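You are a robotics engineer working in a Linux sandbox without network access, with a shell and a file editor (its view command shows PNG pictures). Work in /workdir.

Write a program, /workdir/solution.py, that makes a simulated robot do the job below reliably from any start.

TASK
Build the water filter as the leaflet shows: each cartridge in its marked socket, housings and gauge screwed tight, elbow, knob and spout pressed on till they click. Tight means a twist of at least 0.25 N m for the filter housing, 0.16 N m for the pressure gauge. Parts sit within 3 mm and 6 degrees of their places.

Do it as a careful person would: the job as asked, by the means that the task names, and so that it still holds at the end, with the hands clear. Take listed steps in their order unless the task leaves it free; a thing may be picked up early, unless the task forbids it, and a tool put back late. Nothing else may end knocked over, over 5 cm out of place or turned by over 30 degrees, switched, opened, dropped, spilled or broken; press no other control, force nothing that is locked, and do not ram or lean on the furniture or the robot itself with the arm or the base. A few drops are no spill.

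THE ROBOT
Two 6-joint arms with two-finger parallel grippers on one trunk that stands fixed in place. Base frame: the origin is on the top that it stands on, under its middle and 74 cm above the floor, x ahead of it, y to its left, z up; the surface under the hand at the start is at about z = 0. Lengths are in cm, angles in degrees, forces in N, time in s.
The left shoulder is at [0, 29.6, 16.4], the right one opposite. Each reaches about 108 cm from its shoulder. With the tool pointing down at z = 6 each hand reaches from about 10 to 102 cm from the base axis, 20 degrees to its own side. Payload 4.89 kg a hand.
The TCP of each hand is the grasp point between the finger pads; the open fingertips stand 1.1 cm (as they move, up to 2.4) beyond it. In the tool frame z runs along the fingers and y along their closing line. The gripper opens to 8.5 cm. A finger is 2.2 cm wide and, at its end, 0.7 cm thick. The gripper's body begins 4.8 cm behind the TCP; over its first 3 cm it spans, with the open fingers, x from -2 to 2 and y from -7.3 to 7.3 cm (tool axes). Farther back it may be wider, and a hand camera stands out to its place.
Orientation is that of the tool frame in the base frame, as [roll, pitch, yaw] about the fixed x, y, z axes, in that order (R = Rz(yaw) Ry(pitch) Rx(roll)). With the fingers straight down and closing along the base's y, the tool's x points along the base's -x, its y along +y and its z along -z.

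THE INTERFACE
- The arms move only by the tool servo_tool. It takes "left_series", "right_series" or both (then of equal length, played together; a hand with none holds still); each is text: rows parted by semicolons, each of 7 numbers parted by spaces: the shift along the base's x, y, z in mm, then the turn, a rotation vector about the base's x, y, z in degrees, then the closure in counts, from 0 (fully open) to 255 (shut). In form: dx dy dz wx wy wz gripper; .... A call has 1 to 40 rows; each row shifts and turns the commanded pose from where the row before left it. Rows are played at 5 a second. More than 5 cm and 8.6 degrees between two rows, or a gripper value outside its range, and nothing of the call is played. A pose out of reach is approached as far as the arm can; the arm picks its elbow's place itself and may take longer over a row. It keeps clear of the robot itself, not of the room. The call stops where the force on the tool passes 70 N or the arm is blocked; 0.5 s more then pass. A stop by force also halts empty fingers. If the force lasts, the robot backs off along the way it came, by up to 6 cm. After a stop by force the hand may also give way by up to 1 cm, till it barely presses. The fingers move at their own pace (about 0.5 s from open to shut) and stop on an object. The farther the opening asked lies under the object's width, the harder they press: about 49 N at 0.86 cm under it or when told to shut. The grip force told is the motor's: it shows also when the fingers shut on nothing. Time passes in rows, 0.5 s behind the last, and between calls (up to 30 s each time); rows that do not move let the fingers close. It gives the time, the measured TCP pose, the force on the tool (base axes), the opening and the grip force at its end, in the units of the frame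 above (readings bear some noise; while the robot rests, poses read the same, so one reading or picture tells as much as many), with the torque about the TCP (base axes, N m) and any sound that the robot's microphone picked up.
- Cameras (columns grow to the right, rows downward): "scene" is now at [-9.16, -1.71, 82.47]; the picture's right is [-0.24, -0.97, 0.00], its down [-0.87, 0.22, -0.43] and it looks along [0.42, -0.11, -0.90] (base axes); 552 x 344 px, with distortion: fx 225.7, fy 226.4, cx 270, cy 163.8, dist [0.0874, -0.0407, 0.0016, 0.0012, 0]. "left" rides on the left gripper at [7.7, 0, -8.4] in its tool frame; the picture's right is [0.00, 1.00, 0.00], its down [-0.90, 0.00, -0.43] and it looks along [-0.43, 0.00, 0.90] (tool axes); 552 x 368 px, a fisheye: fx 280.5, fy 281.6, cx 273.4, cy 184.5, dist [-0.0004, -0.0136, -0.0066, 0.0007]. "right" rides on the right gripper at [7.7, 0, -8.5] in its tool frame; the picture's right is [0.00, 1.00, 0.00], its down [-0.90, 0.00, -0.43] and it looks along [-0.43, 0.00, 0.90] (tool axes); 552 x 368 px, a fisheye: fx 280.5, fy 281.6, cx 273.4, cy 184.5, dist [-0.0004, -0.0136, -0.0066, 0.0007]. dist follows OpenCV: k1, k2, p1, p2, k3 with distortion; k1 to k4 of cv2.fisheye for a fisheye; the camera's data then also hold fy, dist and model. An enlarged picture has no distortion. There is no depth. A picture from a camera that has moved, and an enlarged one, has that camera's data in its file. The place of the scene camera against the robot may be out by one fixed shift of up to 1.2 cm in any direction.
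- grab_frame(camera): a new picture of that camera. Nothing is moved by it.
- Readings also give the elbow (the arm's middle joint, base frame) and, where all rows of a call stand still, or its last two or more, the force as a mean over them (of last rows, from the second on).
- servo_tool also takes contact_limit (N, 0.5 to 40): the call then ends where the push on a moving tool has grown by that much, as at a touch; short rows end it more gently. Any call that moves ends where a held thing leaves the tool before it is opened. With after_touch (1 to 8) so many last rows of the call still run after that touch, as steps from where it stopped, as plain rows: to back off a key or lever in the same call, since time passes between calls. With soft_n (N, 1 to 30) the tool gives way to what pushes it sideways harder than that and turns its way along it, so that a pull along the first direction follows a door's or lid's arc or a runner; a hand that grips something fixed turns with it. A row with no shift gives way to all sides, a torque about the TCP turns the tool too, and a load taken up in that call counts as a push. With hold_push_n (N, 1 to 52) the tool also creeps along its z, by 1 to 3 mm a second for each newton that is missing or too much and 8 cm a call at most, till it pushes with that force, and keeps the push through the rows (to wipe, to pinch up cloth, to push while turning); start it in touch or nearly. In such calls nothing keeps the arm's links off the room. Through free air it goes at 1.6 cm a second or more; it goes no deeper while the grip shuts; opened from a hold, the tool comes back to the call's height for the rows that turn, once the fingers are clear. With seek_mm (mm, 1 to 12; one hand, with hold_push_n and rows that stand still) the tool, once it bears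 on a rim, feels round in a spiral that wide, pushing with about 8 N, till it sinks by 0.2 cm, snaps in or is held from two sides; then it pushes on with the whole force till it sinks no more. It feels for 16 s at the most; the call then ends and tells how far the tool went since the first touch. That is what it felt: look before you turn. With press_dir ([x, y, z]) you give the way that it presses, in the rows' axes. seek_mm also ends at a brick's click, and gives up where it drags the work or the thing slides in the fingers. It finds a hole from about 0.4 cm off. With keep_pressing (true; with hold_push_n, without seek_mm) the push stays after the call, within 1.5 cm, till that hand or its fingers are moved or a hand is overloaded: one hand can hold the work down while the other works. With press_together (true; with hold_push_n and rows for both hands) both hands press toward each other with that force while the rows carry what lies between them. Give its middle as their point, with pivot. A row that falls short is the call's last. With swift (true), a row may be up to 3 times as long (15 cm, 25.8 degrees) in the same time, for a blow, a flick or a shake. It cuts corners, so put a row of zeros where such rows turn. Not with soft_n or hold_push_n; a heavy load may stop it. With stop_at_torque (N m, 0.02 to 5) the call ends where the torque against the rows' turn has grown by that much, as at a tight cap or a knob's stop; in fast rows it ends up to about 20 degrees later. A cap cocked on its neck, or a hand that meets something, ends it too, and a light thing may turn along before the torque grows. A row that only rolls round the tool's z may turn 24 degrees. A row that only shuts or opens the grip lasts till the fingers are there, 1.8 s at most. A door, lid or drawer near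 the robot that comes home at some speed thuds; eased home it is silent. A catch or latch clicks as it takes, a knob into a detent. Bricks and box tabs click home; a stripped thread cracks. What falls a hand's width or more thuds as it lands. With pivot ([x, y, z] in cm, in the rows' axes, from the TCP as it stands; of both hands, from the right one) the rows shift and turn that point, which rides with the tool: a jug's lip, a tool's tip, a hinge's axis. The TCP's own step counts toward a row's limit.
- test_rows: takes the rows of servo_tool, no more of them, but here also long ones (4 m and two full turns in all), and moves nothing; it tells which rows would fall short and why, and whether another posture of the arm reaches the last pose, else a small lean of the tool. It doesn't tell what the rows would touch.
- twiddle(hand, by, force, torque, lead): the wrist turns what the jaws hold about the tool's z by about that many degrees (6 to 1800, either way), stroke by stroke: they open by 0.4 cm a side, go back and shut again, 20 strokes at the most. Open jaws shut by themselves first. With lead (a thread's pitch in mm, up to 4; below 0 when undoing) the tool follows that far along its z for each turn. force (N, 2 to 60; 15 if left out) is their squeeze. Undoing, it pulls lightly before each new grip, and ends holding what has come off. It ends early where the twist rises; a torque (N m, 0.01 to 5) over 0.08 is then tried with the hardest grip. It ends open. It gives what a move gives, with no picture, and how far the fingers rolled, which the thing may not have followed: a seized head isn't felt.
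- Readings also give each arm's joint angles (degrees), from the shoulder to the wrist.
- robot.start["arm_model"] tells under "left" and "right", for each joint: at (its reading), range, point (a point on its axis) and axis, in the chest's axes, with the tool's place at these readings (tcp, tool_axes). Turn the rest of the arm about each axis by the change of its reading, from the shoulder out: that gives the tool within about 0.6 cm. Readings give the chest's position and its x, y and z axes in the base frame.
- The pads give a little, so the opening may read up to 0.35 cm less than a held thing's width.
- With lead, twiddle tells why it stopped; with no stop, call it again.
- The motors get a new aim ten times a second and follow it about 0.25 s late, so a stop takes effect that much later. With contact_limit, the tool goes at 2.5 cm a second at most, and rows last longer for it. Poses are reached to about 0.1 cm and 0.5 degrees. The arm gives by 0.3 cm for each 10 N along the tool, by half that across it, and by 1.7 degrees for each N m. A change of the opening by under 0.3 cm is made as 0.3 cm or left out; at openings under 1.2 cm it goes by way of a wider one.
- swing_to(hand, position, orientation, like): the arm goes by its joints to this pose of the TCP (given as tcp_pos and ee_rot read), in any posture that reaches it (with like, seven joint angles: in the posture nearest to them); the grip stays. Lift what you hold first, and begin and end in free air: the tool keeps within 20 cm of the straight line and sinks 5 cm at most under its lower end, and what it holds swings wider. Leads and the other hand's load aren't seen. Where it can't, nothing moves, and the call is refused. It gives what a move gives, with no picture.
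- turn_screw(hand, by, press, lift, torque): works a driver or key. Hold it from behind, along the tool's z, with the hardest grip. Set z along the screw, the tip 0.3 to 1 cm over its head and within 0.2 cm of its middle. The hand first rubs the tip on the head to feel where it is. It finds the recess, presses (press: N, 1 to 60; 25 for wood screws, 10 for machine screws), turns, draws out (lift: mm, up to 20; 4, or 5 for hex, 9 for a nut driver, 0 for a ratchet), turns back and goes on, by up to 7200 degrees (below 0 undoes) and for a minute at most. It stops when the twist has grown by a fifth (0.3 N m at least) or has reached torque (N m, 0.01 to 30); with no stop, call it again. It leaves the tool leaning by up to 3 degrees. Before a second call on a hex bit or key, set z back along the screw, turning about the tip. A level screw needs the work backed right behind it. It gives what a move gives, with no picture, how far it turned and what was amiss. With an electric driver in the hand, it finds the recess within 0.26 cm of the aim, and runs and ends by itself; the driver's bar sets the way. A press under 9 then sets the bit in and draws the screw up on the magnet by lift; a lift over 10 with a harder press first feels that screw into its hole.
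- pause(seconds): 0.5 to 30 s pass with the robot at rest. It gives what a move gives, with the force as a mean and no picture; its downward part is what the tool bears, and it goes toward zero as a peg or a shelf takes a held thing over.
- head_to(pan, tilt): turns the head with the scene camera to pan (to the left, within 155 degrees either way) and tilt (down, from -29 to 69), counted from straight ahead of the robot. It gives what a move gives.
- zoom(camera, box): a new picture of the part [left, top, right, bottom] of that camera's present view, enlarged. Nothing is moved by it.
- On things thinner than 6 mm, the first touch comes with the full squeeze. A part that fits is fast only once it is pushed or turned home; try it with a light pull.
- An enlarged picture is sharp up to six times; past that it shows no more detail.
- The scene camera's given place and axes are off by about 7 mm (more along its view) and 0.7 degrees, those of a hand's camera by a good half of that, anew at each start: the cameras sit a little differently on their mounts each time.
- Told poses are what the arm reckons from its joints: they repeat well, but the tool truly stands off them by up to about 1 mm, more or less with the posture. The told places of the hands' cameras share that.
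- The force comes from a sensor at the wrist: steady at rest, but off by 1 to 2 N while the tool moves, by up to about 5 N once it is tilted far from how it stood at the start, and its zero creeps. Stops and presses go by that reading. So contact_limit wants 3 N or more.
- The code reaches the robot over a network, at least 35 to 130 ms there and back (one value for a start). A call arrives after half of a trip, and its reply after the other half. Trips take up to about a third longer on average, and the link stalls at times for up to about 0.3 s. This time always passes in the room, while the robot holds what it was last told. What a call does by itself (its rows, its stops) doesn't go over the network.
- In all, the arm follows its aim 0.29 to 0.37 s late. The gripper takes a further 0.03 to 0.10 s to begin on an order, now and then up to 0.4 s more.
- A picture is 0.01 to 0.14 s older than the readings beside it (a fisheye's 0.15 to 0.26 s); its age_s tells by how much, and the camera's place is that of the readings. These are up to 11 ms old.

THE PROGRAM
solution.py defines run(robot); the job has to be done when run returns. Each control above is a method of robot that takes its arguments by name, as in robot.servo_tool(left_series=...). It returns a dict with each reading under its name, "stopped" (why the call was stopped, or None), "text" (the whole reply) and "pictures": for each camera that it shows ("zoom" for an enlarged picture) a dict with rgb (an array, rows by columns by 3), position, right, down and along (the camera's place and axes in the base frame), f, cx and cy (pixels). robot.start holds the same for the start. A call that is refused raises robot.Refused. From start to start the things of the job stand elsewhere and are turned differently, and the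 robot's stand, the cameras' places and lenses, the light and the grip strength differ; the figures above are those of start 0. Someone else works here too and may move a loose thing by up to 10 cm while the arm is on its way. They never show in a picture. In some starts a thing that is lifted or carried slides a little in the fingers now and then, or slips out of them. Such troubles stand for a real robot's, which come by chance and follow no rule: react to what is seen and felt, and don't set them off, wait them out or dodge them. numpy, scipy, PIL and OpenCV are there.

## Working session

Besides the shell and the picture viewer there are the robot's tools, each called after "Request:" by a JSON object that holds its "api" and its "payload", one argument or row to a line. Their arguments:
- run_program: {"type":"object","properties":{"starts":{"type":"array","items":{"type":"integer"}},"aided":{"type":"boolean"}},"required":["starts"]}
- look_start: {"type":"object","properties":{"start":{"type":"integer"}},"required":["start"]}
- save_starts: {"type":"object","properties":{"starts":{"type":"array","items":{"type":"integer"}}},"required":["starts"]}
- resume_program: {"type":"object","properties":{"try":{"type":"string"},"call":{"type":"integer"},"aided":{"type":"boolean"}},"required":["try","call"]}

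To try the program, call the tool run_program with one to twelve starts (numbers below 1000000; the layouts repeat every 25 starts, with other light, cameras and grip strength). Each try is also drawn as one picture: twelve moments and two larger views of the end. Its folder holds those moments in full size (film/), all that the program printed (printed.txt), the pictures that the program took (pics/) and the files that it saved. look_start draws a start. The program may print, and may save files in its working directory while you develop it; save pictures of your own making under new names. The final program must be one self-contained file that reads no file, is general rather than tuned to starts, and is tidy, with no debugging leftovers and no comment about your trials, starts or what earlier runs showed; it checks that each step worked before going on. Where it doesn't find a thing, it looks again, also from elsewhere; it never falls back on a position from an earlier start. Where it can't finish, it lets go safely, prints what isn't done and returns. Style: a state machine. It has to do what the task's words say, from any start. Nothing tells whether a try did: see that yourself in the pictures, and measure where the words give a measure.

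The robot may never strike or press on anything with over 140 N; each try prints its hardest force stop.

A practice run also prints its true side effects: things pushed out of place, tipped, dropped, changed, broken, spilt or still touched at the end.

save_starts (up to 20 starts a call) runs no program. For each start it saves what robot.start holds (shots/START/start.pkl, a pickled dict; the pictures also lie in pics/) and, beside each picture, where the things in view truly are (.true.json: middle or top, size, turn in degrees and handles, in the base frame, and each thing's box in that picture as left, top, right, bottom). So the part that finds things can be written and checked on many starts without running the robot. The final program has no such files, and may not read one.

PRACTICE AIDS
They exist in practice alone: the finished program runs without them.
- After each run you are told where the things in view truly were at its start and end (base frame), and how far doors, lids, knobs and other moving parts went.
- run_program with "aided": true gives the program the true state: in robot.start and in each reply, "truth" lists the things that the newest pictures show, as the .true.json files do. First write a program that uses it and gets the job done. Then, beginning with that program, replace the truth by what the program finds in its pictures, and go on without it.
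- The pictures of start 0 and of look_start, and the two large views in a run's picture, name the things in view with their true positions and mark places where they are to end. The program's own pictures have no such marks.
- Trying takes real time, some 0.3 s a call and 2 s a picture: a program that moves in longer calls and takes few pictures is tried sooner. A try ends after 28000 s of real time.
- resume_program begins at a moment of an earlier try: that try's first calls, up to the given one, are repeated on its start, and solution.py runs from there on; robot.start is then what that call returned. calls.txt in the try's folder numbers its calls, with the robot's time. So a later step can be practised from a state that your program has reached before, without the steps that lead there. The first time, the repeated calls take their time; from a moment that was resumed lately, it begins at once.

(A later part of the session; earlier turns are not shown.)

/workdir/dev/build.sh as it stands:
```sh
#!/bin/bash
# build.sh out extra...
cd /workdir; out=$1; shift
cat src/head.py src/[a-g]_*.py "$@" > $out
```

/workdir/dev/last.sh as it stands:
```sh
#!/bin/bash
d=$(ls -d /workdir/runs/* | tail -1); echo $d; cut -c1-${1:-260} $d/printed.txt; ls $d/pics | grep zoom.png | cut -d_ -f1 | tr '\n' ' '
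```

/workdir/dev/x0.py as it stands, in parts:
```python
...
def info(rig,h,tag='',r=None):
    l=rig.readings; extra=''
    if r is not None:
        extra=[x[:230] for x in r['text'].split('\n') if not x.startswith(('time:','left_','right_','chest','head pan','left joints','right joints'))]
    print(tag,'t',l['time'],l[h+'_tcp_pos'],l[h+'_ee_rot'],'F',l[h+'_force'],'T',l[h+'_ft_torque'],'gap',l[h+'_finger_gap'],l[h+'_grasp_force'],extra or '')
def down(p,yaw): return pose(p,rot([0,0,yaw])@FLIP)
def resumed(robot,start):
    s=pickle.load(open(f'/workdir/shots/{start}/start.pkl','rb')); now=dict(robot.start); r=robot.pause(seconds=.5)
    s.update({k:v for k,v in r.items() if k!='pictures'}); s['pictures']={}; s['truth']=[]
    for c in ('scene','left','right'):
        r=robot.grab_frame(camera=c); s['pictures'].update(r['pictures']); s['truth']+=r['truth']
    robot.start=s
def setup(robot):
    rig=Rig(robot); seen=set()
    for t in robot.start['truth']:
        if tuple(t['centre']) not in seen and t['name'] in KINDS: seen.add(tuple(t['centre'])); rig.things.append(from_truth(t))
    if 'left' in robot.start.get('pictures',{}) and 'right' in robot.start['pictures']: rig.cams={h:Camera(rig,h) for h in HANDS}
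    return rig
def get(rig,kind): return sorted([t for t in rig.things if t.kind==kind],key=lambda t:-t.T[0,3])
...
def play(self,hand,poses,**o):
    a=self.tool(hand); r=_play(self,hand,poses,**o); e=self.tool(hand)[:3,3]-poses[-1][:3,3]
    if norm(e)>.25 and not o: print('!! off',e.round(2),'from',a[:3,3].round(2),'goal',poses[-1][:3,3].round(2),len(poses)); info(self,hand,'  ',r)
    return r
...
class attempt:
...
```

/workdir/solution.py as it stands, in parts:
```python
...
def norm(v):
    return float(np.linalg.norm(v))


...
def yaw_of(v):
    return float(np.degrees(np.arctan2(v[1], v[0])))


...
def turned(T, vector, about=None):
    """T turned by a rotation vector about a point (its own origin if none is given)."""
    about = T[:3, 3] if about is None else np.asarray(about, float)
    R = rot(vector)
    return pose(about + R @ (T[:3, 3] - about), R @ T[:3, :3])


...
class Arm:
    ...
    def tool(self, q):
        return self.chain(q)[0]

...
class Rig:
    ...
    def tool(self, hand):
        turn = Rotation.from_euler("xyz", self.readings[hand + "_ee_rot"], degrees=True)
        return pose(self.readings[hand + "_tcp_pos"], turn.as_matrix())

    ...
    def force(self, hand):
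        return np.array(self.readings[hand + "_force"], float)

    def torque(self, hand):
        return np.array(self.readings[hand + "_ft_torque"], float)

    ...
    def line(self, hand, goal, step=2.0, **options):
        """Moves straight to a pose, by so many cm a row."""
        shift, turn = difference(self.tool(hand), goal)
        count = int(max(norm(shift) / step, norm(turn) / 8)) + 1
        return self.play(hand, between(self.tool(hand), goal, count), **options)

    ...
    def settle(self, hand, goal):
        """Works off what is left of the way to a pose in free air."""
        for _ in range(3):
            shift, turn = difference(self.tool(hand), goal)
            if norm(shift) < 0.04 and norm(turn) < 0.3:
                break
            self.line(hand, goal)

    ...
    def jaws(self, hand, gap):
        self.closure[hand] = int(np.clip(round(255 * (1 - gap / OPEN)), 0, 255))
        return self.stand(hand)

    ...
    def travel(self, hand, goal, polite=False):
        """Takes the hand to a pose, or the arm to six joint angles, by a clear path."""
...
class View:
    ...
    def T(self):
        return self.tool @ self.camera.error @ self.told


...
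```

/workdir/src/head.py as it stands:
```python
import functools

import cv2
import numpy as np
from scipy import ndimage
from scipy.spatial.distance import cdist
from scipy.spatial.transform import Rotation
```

Request:
{"api": "resume_program", "payload": {
  "try": "018_start0",
  "call": 186,
  "aided": true
}}

```text
start 0: the program ran to its end; ended at 391 s after 33 calls; force stops 0; side effects: none; picture: runs/019_start0/film.png
truly, at the start (base frame, cm): filter base middle [41.3, -20.4, 2.7], turned 81.0 degrees; rubber gasket middle [28.7, 26.6, 1.8], turned -91.0 degrees; sediment cartridge middle [26.2, -17.9, 5.0], turned -105.0 degrees; rubber gasket middle [28.5, 18.1, 1.8], turned -91.0 degrees; carbon cartridge middle [47.5, 1.4, 5.0], turned 156.0 degrees; rubber gasket middle [28.4, 9.6, 1.8], turned -91.0 degrees; mineral cartridge middle [13.1, 11.3, 5.0], turned -91.0 degrees; mesh strainer middle [30.1, -8.5, 1.3], turned -175.0 degrees; filter housing middle [41.2, -69.4, 2.9], turned -111.0 degrees; filter housing middle [36.5, -46.1, 2.9], turned 141.0 degrees; filter housing middle [37.4, -58.4, 5.4], turned -84.0 degrees; inlet elbow middle [24.9, -30.1, 0.9], turned -172.0 degrees; pressure gauge middle [45.5, -39.4, 1.5], turned 65.0 degrees; tap knob middle [50.9, -57.6, 1.4], turned 79.0 degrees; swan-neck spout middle [50.4, -48.7, 0.7], turned -18.0 degrees; water filter leaflet middle [67.7, -19.6, 13.3], turned -89.0 degrees
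truly, at the end (base frame, cm): filter base middle [39.9, -20.5, 2.7], turned 82.0 degrees; rubber gasket middle [36.0, -28.5, 3.2], turned 172.0 degrees; sediment cartridge middle [36.0, -28.4, 8.0], turned -143.0 degrees; rubber gasket middle [37.3, -20.1, 3.3], turned 171.0 degrees; carbon cartridge middle [47.5, 1.4, 5.0], turned 156.0 degrees; rubber gasket middle [38.4, -11.7, 3.3], turned 171.0 degrees; mineral cartridge middle [13.1, 11.3, 5.0], turned -91.0 degrees; mesh strainer middle [42.8, -31.8, 4.3], turned 145.0 degrees; filter housing middle [41.2, -69.4, 2.9], turned -111.0 degrees; filter housing middle [36.5, -46.1, 2.9], turned 141.0 degrees; filter housing middle [35.9, -28.4, 8.8], turned -45.0 degrees; inlet elbow middle [24.9, -30.1, 0.9], turned -172.0 degrees; pressure gauge middle [43.6, -25.3, 5.5], turned 112.0 degrees; tap knob middle [44.9, -17.0, 5.2], turned 97.0 degrees; swan-neck spout middle [50.4, -48.7, 0.7], turned -18.0 degrees; fittings board middle [25.0, -47.0, 1.2], turned -90.0 degrees
_finger_gap', 'right_grasp_force', 'right_joint angles', 'right_elbow', "right joints allow a turn about the tool's z of", 'chest position', 'chest axes', 'head pan, tilt', 'truth', 'pictures', 'arm_model']
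FAIL Setback('the right hand has no room where it is to go') [856, 845, 718]
twiddle t 352.4 [36.84, -28.32, 13.93] [179.6, -0.6, 125.3] F [-0.4, -0.3, 0.4] T [0.03, -0.05, -0.01] gap 7.12 0.1 ['fingers rolled: 437.0', 'strokes: 4', 'stopped: the twist at the wrist rose to the torque asked for']
   truth [('base', [40.2, -20.1, 2.7], 85.0, 0, [0.0, 5.3]), ('housing', [36.7, -28.3, 8.8], -41.0, 0, [3.5, 14.2])]
twiddle t 364.1 [36.22, -28.68, 13.85] [179.8, -1.4, 122.6] F [0.1, -0.5, 0.6] T [0.07, 0.01, -0.02] gap 6.99 0.1 ['fingers rolled: 0.0', 'strokes: 2', 'stopped: the twist at the wrist rose to the torque asked for']
   truth [('base', [40.0, -20.5, 2.7], 82.0, 0, [0.0, 5.3]), ('housing', [36.1, -28.5, 8.8], -44.0, 0, [3.5, 14.2])]
!! off [-0.1  -0.24  0.07] from [ 37.05 -28.32  13.7 ] goal [ 37.05 -28.32  13.7 ] 1
   t 378.6 [36.95, -28.56, 13.77] [179.4, -0.3, -8.8] F [-0.7, -4.6, 0.5] T [-0.42, 0.21, 0.43] gap 5.71 44.1 
gripped t 378.6 [36.95, -28.56, 13.77] [179.4, -0.3, -8.8] F [-0.7, -4.6, 0.5] T [-0.42, 0.21, 0.43] gap 5.71 44.1 
  turn t 379.5 [37.17, -28.59, 13.78] [179.5, -0.6, -9.8] F [6.7, 0.1, -0.1] T [0.03, -0.12, -0.7] gap 5.67 42.5 ['stopped in row 2 (right hand): the torque grew by the amount asked; the commanded pose is now the measured one']
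  eased t 382.1 [37.17, -28.56, 13.76] [179.7, -0.6, -8.8] F [2.5, 1.0, -0.2] T [-0.86, 0.16, -0.18] gap 5.67 42.0 
   truth [('base', [39.9, -20.5, 2.7], 82.0, 0, [0.0, 5.3]), ('housing', [36.0, -28.4, 8.8], -44.0, 0, [3.5, 14.2])]
!! off [ 0.   -0.23  0.1 ] from [ 37.   -28.3   13.74] goal [ 37.   -28.3   13.74] 1
   t 385.2 [37.0, -28.53, 13.84] [179.6, 0.0, -8.9] F [-1.9, -10.7, 2.9] T [0.12, -0.02, -0.18] gap 5.71 40.5 
gripped t 385.2 [37.0, -28.53, 13.84] [179.6, 0.0, -8.9] F [-1.9, -10.7, 2.9] T [0.12, -0.02, -0.18] gap 5.71 40.5 
  turn t 386.2 [37.22, -28.58, 13.8] [179.5, -0.4, -10.1] F [6.6, -1.0, 0.4] T [0.08, -0.19, -0.71] gap 5.67 40.2 ['stopped in row 2 (right hand): the torque grew by the amount asked; the commanded pose is now the measured one']
  eased t 388.8 [37.2, -28.55, 13.77] [179.5, -0.6, -9.5] F [0.7, 0.9, 0.2] T [-0.58, -0.11, -0.47] gap 5.67 48.4 
   truth [('base', [39.9, -20.5, 2.7], 82.0, 0, [0.0, 5.3]), ('housing', [35.9, -28.4, 8.8], -45.0, 0, [3.5, 14.2])]
```

```bash
cd /workdir; dev/last.sh 420 | head -42
```

```text
/workdir/runs/019_start0
['stopped', 'text', 'time', 'left_tcp_pos', 'left_ee_rot', 'left_force', 'left_ft_torque', 'left_finger_gap', 'left_grasp_force', 'left_joint angles', 'left_elbow', 'right_tcp_pos', 'right_ee_rot', 'right_force', 'right_ft_torque', 'right_finger_gap', 'right_grasp_force', 'right_joint angles', 'right_elbow', "right joints allow a turn about the tool's z of", 'chest position', 'chest axes', 'head pan, tilt', 'truth', 
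FAIL Setback('the right hand has no room where it is to go') [856, 845, 718]
twiddle t 352.4 [36.84, -28.32, 13.93] [179.6, -0.6, 125.3] F [-0.4, -0.3, 0.4] T [0.03, -0.05, -0.01] gap 7.12 0.1 ['fingers rolled: 437.0', 'strokes: 4', 'stopped: the twist at the wrist rose to the torque asked for']
   truth [('base', [40.2, -20.1, 2.7], 85.0, 0, [0.0, 5.3]), ('housing', [36.7, -28.3, 8.8], -41.0, 0, [3.5, 14.2])]
twiddle t 364.1 [36.22, -28.68, 13.85] [179.8, -1.4, 122.6] F [0.1, -0.5, 0.6] T [0.07, 0.01, -0.02] gap 6.99 0.1 ['fingers rolled: 0.0', 'strokes: 2', 'stopped: the twist at the wrist rose to the torque asked for']
   truth [('base', [40.0, -20.5, 2.7], 82.0, 0, [0.0, 5.3]), ('housing', [36.1, -28.5, 8.8], -44.0, 0, [3.5, 14.2])]
!! off [-0.1  -0.24  0.07] from [ 37.05 -28.32  13.7 ] goal [ 37.05 -28.32  13.7 ] 1
   t 378.6 [36.95, -28.56, 13.77] [179.4, -0.3, -8.8] F [-0.7, -4.6, 0.5] T [-0.42, 0.21, 0.43] gap 5.71 44.1 
gripped t 378.6 [36.95, -28.56, 13.77] [179.4, -0.3, -8.8] F [-0.7, -4.6, 0.5] T [-0.42, 0.21, 0.43] gap 5.71 44.1 
  turn t 379.5 [37.17, -28.59, 13.78] [179.5, -0.6, -9.8] F [6.7, 0.1, -0.1] T [0.03, -0.12, -0.7] gap 5.67 42.5 ['stopped in row 2 (right hand): the torque grew by the amount asked; the commanded pose is now the measured one']
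  eased t 382.1 [37.17, -28.56, 13.76] [179.7, -0.6, -8.8] F [2.5, 1.0, -0.2] T [-0.86, 0.16, -0.18] gap 5.67 42.0 
   truth [('base', [39.9, -20.5, 2.7], 82.0, 0, [0.0, 5.3]), ('housing', [36.0, -28.4, 8.8], -44.0, 0, [3.5, 14.2])]
!! off [ 0.   -0.23  0.1 ] from [ 37.   -28.3   13.74] goal [ 37.   -28.3   13.74] 1
   t 385.2 [37.0, -28.53, 13.84] [179.6, 0.0, -8.9] F [-1.9, -10.7, 2.9] T [0.12, -0.02, -0.18] gap 5.71 40.5 
gripped t 385.2 [37.0, -28.53, 13.84] [179.6, 0.0, -8.9] F [-1.9, -10.7, 2.9] T [0.12, -0.02, -0.18] gap 5.71 40.5 
  turn t 386.2 [37.22, -28.58, 13.8] [179.5, -0.4, -10.1] F [6.6, -1.0, 0.4] T [0.08, -0.19, -0.71] gap 5.67 40.2 ['stopped in row 2 (right hand): the torque grew by the amount asked; the commanded pose is now the measured one']
  eased t 388.8 [37.2, -28.55, 13.77] [179.5, -0.6, -9.5] F [0.7, 0.9, 0.2] T [-0.58, -0.11, -0.47] gap 5.67 48.4 
   truth [('base', [39.9, -20.5, 2.7], 82.0, 0, [0.0, 5.3]), ('housing', [35.9, -28.4, 8.8], -45.0, 0, [3.5, 14.2])]
```

```bash
cd /workdir; cat > dev/x2.py <<'E'
def run(robot):
    resumed(robot,0)
    rig=setup(robot); h='right'; base=get(rig,'base')[0]; by=yaw_of(base.T[:3,0])
    rig.closure[h]=136
    def tr(kind,c):
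        r=robot.grab_frame(camera=h); t=[t for t in r['truth'] if kind in t['name'] and norm((np.array(t['centre'])-c)[:2])<4][0]; b=[t for t in r['truth'] if 'base' in t['name']][0]
        return t['yaw']-b['yaw'],t['foot_top_z'][0],b['centre'][:2],b['yaw']
    def grab(c,w,z,y0,under):
        rig.jaws(h,w+1); rig.line(h,down(c+[0,0,z],y0)); rig.settle(h,down(c+[0,0,z],y0)); rig.jaws(h,w-under); info(rig,h,'gripped')
    def steps(n,d,kind,c,**o):
        out=[]
        for i in range(n):
            r=rig.play(h,[turned(rig.tool(h),[0,0,-d/2]),turned(rig.tool(h),[0,0,-d])],**o); out.append('%.1f:%.2f%s'%(rig.readings[h+'_ee_rot'][2],rig.torque(h)[2],'!' if 'heard' in r['text'] else ''))
            if rig.torque(h)[2]>lim: break
        print(' '.join(out),rig.force(h),tr(kind,c)); return rig.torque(h)[2]>lim
    with attempt():
        c=get(rig,'gauge')[0].T[:3,3]*[1,1,0]; y0=by-90+30; lim=.3
        rig.travel(h,down(c+[0,0,18],y0)); print(tr('gauge',c))
        for k in range(14):
            grab(c,3.8,7.6,y0,.3)
            if steps(*((10,3) if k<2 else (6,10)),'gauge',c): break
        rig.jaws(h,5); print(tr('gauge',c)); rig.line(h,down(c+[0,0,22],y0))
    with attempt():
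        c=[t for t in get(rig,'housing') if t.T[2,2]>.9][0].T[:3,3]*[1,1,0]; z=13.9; y0=by-90+100; lim=.6
        rig.jaws(h,6.7); rig.travel(h,down(c+[0,0,z+8],y0))
        for k in range(3):
            grab(c,5.74,z,y0,.3); T=rig.tool(h); rig.play(h,[turned(T,[0,0,-10*(i+1)]) for i in range(12)]); info(rig,h,'turned'); print(tr('housing',c))
        for k in range(3):
            grab(c,5.74,z,y0,.3)
            if steps(30,3,'housing',c): break
        rig.jaws(h,6.7); print(tr('housing',c))
E
dev/build.sh solution.py dev/x0.py dev/x2.py
```

```text
(no output)
```

Request:
{"api": "resume_program", "payload": {
  "try": "018_start0",
  "call": 186,
  "aided": true
}}

```text
start 0: the program ran to its end; ended at 611 s after 267 calls; force stops 0; side effects: none; picture: runs/020_start0/film.png
truly, at the start (base frame, cm): filter base middle [41.3, -20.4, 2.7], turned 81.0 degrees; rubber gasket middle [28.7, 26.6, 1.8], turned -91.0 degrees; sediment cartridge middle [26.2, -17.9, 5.0], turned -105.0 degrees; rubber gasket middle [28.5, 18.1, 1.8], turned -91.0 degrees; carbon cartridge middle [47.5, 1.4, 5.0], turned 156.0 degrees; rubber gasket middle [28.4, 9.6, 1.8], turned -91.0 degrees; mineral cartridge middle [13.1, 11.3, 5.0], turned -91.0 degrees; mesh strainer middle [30.1, -8.5, 1.3], turned -175.0 degrees; filter housing middle [41.2, -69.4, 2.9], turned -111.0 degrees; filter housing middle [36.5, -46.1, 2.9], turned 141.0 degrees; filter housing middle [37.4, -58.4, 5.4], turned -84.0 degrees; inlet elbow middle [24.9, -30.1, 0.9], turned -172.0 degrees; pressure gauge middle [45.5, -39.4, 1.5], turned 65.0 degrees; tap knob middle [50.9, -57.6, 1.4], turned 79.0 degrees; swan-neck spout middle [50.4, -48.7, 0.7], turned -18.0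 degrees; water filter leaflet middle [67.7, -19.6, 13.3], turned -89.0 degrees
truly, at the end (base frame, cm): filter base middle [41.1, -20.4, 2.7], turned 81.0 degrees; rubber gasket middle [37.0, -28.3, 3.2], turned 170.0 degrees; sediment cartridge middle [37.0, -28.3, 8.0], turned -145.0 degrees; rubber gasket middle [38.4, -20.0, 3.3], turned 170.0 degrees; carbon cartridge middle [47.5, 1.4, 5.0], turned 156.0 degrees; rubber gasket middle [39.7, -11.6, 3.3], turned 170.0 degrees; mineral cartridge middle [13.1, 11.3, 5.0], turned -91.0 degrees; mesh strainer middle [43.6, -31.8, 4.3], turned 144.0 degrees; filter housing middle [41.2, -69.4, 2.9], turned -111.0 degrees; filter housing middle [36.5, -46.1, 2.9], turned 141.0 degrees; filter housing middle [36.9, -28.3, 8.8], turned -38.0 degrees; inlet elbow middle [24.9, -30.1, 0.9], turned -172.0 degrees; pressure gauge middle [44.7, -25.3, 5.2], turned 50.0 degrees; tap knob middle [46.1, -17.0, 5.2], turned 96.0 degrees; swan-neck spout middle [50.4, -48.7, 0.7], turned -18.0 degrees; fittings board middle [25.0, -47.0, 1.2], turned -90.0 degrees
F [0.7, -0.1, 0.7] T [0.02, 0.1, 0.0] gap 3.76 17.8 
-169.1:0.02 -179.0:-0.04 171.1:0.02 161.2:0.02 151.1:0.03 141.1:0.02 [-0.1  0.1  0.2] (90.0, 3.8, [41.1, -20.4], 81.0)
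gripped t 488.9 [44.8, -25.28, 7.59] [-179.9, 0.1, -158.8] F [0.9, 3.7, -0.2] T [-0.01, 0.01, -0.02] gap 3.76 17.4 
-168.6:0.01 -178.8:0.02 171.2:0.03 161.4:0.03 151.2:0.02 141.2:0.02 [0.4 0.5 0.2] (29.0, 3.7, [41.1, -20.4], 81.0)
gripped t 502.7 [44.86, -25.24, 7.6] [179.7, -0.2, -159.2] F [0.6, -0.3, 1.3] T [0.11, 0.1, -0.03] gap 3.8 16.5 
-169.2:0.02 -179.2:0.03 171.0:0.03 161.0:0.02 151.0:0.02 141.2:0.02 [-0.6 -0.1  0. ] (-31.0, 3.7, [41.1, -20.4], 81.0)
(-31.0, 3.7, [41.1, -20.4], 81.0)
gripped t 520.2 [36.98, -28.33, 13.92] [180.0, 0.3, -89.3] F [-0.9, -0.2, 1.2] T [-0.1, 0.08, -0.01] gap 5.75 18.6 
turned t 523.3 [36.91, -28.24, 13.83] [179.9, 0.1, 150.9] F [-1.4, 5.4, 0.6] T [-0.07, 0.05, 0.04] gap 5.75 18.1 
(-141.0, 3.7, [41.1, -20.4], 81.0)
gripped t 532.4 [36.98, -28.39, 13.88] [179.6, -0.4, -89.0] F [-0.9, -3.2, 1.3] T [0.01, 0.29, 0.0] gap 5.75 19.2 
turned t 535.5 [36.86, -28.21, 13.8] [179.8, -0.6, 151.2] F [-6.6, 3.2, 0.5] T [0.49, -0.06, -0.03] gap 5.75 19.0 
(-260.0, 3.6, [41.1, -20.4], 81.0)
!! off [ 0.11 -0.2   0.16] from [ 36.86 -28.2   13.8 ] goal [ 37.  -28.3  13.9] 15
   t 541.1 [37.11, -28.5, 14.06] [-179.7, 0.2, -88.8] F [0.1, 0.6, 0.0] T [-0.07, 0.03, -0.02] gap 6.72 0.1 
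gripped t 544.8 [36.96, -28.34, 13.96] [179.8, -0.1, -88.8] F [-1.0, 0.8, 2.7] T [-0.16, -0.21, 0.0] gap 5.75 18.4 
turned t 547.9 [36.85, -28.23, 13.88] [179.7, 0.0, 150.8] F [-0.5, 6.0, 0.4] T [-0.34, 0.35, 0.04] gap 5.75 18.9 
(-21.0, 3.6, [41.1, -20.4], 81.0)
gripped t 557.0 [36.94, -28.3, 13.9] [179.9, 0.0, -89.0] F [1.1, 0.7, -0.1] T [-0.12, -0.17, -0.04] gap 5.75 19.1 
-91.8:0.00 -94.8:-0.04 -97.9:0.01 -100.9:0.02 -103.9:0.04 -106.8:0.04 -110.1:-0.04 -112.8:0.04 -115.8:-0.06 -118.9:-0.03 -122.1:-0.05 -124.8:-0.06 -127.9:0.02 -131.1:0.01 -133.8:0.03 -137.0:0.04 -139.9:-0.05 -143.1:0.01 -145.8:0.04 -148.9:-0.04 -152.1:0.03 -154.8:-0.05 -157.8:-0.05 -160.9:-0.01 -164.1:0.03 -166.8:-0.03 -169.7:-0.05 -172.8:0.05 -176.0:-0.01 -178.9:-0.05 [-0.2 -0.3  0.4] (-111.0, 3.5, [41.1, -20.4], 81.0)
gripped t 598.8 [36.95, -28.26, 13.9] [179.7, 0.0, -89.2] F [-5.7, 1.3, 4.5] T [-0.05, 0.24, 0.03] gap 5.75 19.1 
-91.9:0.07 -94.7:0.30 -97.2:0.50 -100.2:0.43 -103.3:0.33 -106.6:0.27 -109.6:0.27 -112.5:0.16 -114.7:0.78 [-5.9 -0.4  0.5] (-119.0, 3.5, [41.1, -20.4], 81.0)
(-119.0, 3.5, [41.1, -20.4], 81.0)
```

```bash
cd /workdir; dev/last.sh 420 | head -22
```

```text
/workdir/runs/020_start0
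(30.0, 4.0, [41.1, -20.4], 81.0)
gripped t 321.9 [44.8, -25.28, 7.63] [179.8, 0.0, -159.4] F [-0.7, 0.6, 1.4] T [-0.06, -0.07, 0.01] gap 3.8 18.1 
-162.0:0.04 -165.1:0.04 -168.3:0.03 -171.1:0.04 -174.2:0.04 -177.1:0.05 179.8:0.04 176.8:0.04 173.9:0.04 170.8:0.04 [-0.2  0.9  0.5] (0.0, 4.0, [41.1, -20.4], 81.0)
gripped t 339.3 [44.79, -25.28, 7.62] [-179.9, -0.2, -159.0] F [0.2, 0.0, -0.2] T [0.02, 0.03, -0.01] gap 3.76 17.5 
-161.9:0.04 -165.0:0.02 -168.0:0.03 -170.9:0.04 -173.9:0.02 -176.9:0.02 179.9:0.03 177.0:0.02 174.1:0.02 171.1:0.04 [-0.5  0.4  0. ] (-31.0, 4.0, [41.1, -20.4], 81.0)
gripped t 356.6 [44.82, -25.26, 7.62] [180.0, -0.1, -159.4] F [-1.3, 3.9, 1.2] T [0.12, 0.05, 0.0] gap 3.76 17.0 
-169.2:0.03 -178.8:0.02 170.9:-0.04 161.0:0.02 151.0:0.03 141.0:0.01 [1.  2.8 0.7] (-90.0, 4.0, [41.1, -20.4], 81.0)
gripped t 370.4 [44.85, -25.28, 7.59] [179.9, 0.0, -159.4] F [1.1, 3.9, 0.6] T [-0.02, 0.03, -0.03] gap 3.76 16.9 
-169.1:0.02 -179.2:0.02 170.9:0.02 160.9:0.03 150.9:0.03 140.6:0.01 [ 0.   3.3 -0.2] (-150.0, 4.0, [41.1, -20.4], 81.0)
gripped t 384.0 [44.87, -25.24, 7.6] [179.9, 0.0, -159.0] F [-0.2, -0.5, 0.7] T [0.1, -0.04, -0.02] gap 3.8 18.4 
-168.9:0.03 -178.9:0.03 170.9:0.03 161.0:0.03 151.0:0.03 141.1:0.02 [-0.3 -0.6  0.3] (-210.0, 3.9, [41.1, -20.4], 81.0)
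gripped t 395.9 [44.8, -25.26, 7.59] [179.9, 0.1, -158.8] F [0.0, -0.3, 0.5] T [0.04, 0.01, 0.01] gap 3.76 16.8 
-168.8:0.01 -178.8:0.02 171.2:0.03 161.3:0.02 151.4:0.02 141.2:0.00 [ 0.3 -0.2  0.3] (90.0, 3.9, [41.1, -20.4], 81.0)
gripped t 411.4 [44.81, -25.27, 7.59] [179.8, -0.2, -158.7] F [0.4, -0.4, -0.1] T [0.07, 0.05, -0.03] gap 3.76 17.4 
-168.7:0.03 -178.7:0.02 171.3:0.03 161.2:0.02 151.3:0.03 141.4:0.02 [0.  0.2 0.2] (30.0, 3.9, [41.1, -20.4], 81.0)
gripped t 425.1 [44.78, -25.27, 7.64] [179.8, 0.1, -158.9] F [0.5, -0.2, 0.3] T [0.02, 0.07, -0.01] gap 3.8 16.8 
-168.9:0.02 -178.9:0.02 171.1:0.02 161.0:0.03 150.9:0.03 141.1:0.03 [ 1.   4.1 -0.3] (-30.0, 3.9, [41.1, -20.4], 81.0)
gripped t 439.3 [44.85, -25.25, 7.6] [-179.9, -0.2, -159.3] F [0.3, 0.1, -0.2] T [0.03, 0.02, -0.03] gap 3.76 17.4 
-169.2:0.03 -179.0:0.03 171.0:0.03 161.1:0.01 151.1:0.03 141.1:0.02 [-0.2  0.4  0.3] (-90.0, 3.8, [41.1, -20.4], 81.0)
gripped t 450.4 [44.78, -25.26, 7.59] [-179.9, 0.2, -159.1] F [-0.2, -0.3, 0.9] T [0.05, -0.03, -0.02] gap 3.76 16.7 
-169.2:0.03 -179.1:0.02 171.0:0.03 161.0:0.02 150.9:0.03 140.9:0.02 [-0.6  0.2  0.2] (-151.0, 3.8, [41.1, -20.4], 81.0)
```

```bash
cd /workdir; ls; ls src dev; wc -l src/* dev/*
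```

```text
dev
pics
runs
shots
solution.py
src
start0
tab.py
dev:
build.sh
e1.py
e2.py
e3.py
e4.py
e5.py
grid.py
last.sh
lib0.py
mbase.py
mbase2.py
meas.py
mont.py
mparts.py
mparts2.py
reach.py
rect.py
shapes0.py
t1.py
x0.py
x1.py
x2.py

src:
a_geometry.py
b_shapes.py
b_z_parts.py
c_arms.py
d_motion.py
e_views.py
head.py
  101 src/a_geometry.py
  162 src/b_shapes.py
   77 src/b_z_parts.py
  139 src/c_arms.py
  245 src/d_motion.py
   47 src/e_views.py
    7 src/head.py
    4 dev/build.sh
   16 dev/e1.py
   17 dev/e2.py
   27 dev/e3.py
   20 dev/e4.py
   45 dev/e5.py
   18 dev/grid.py
    2 dev/last.sh
   75 dev/lib0.py
   20 dev/mbase.py
   31 dev/mbase2.py
   68 dev/meas.py
   18 dev/mont.py
   16 dev/mparts.py
   47 dev/mparts2.py
   26 dev/reach.py
   18 dev/rect.py
   10 dev/shapes0.py
   13 dev/t1.py
   61 dev/x0.py
   58 dev/x1.py
   31 dev/x2.py
 1419 total
```

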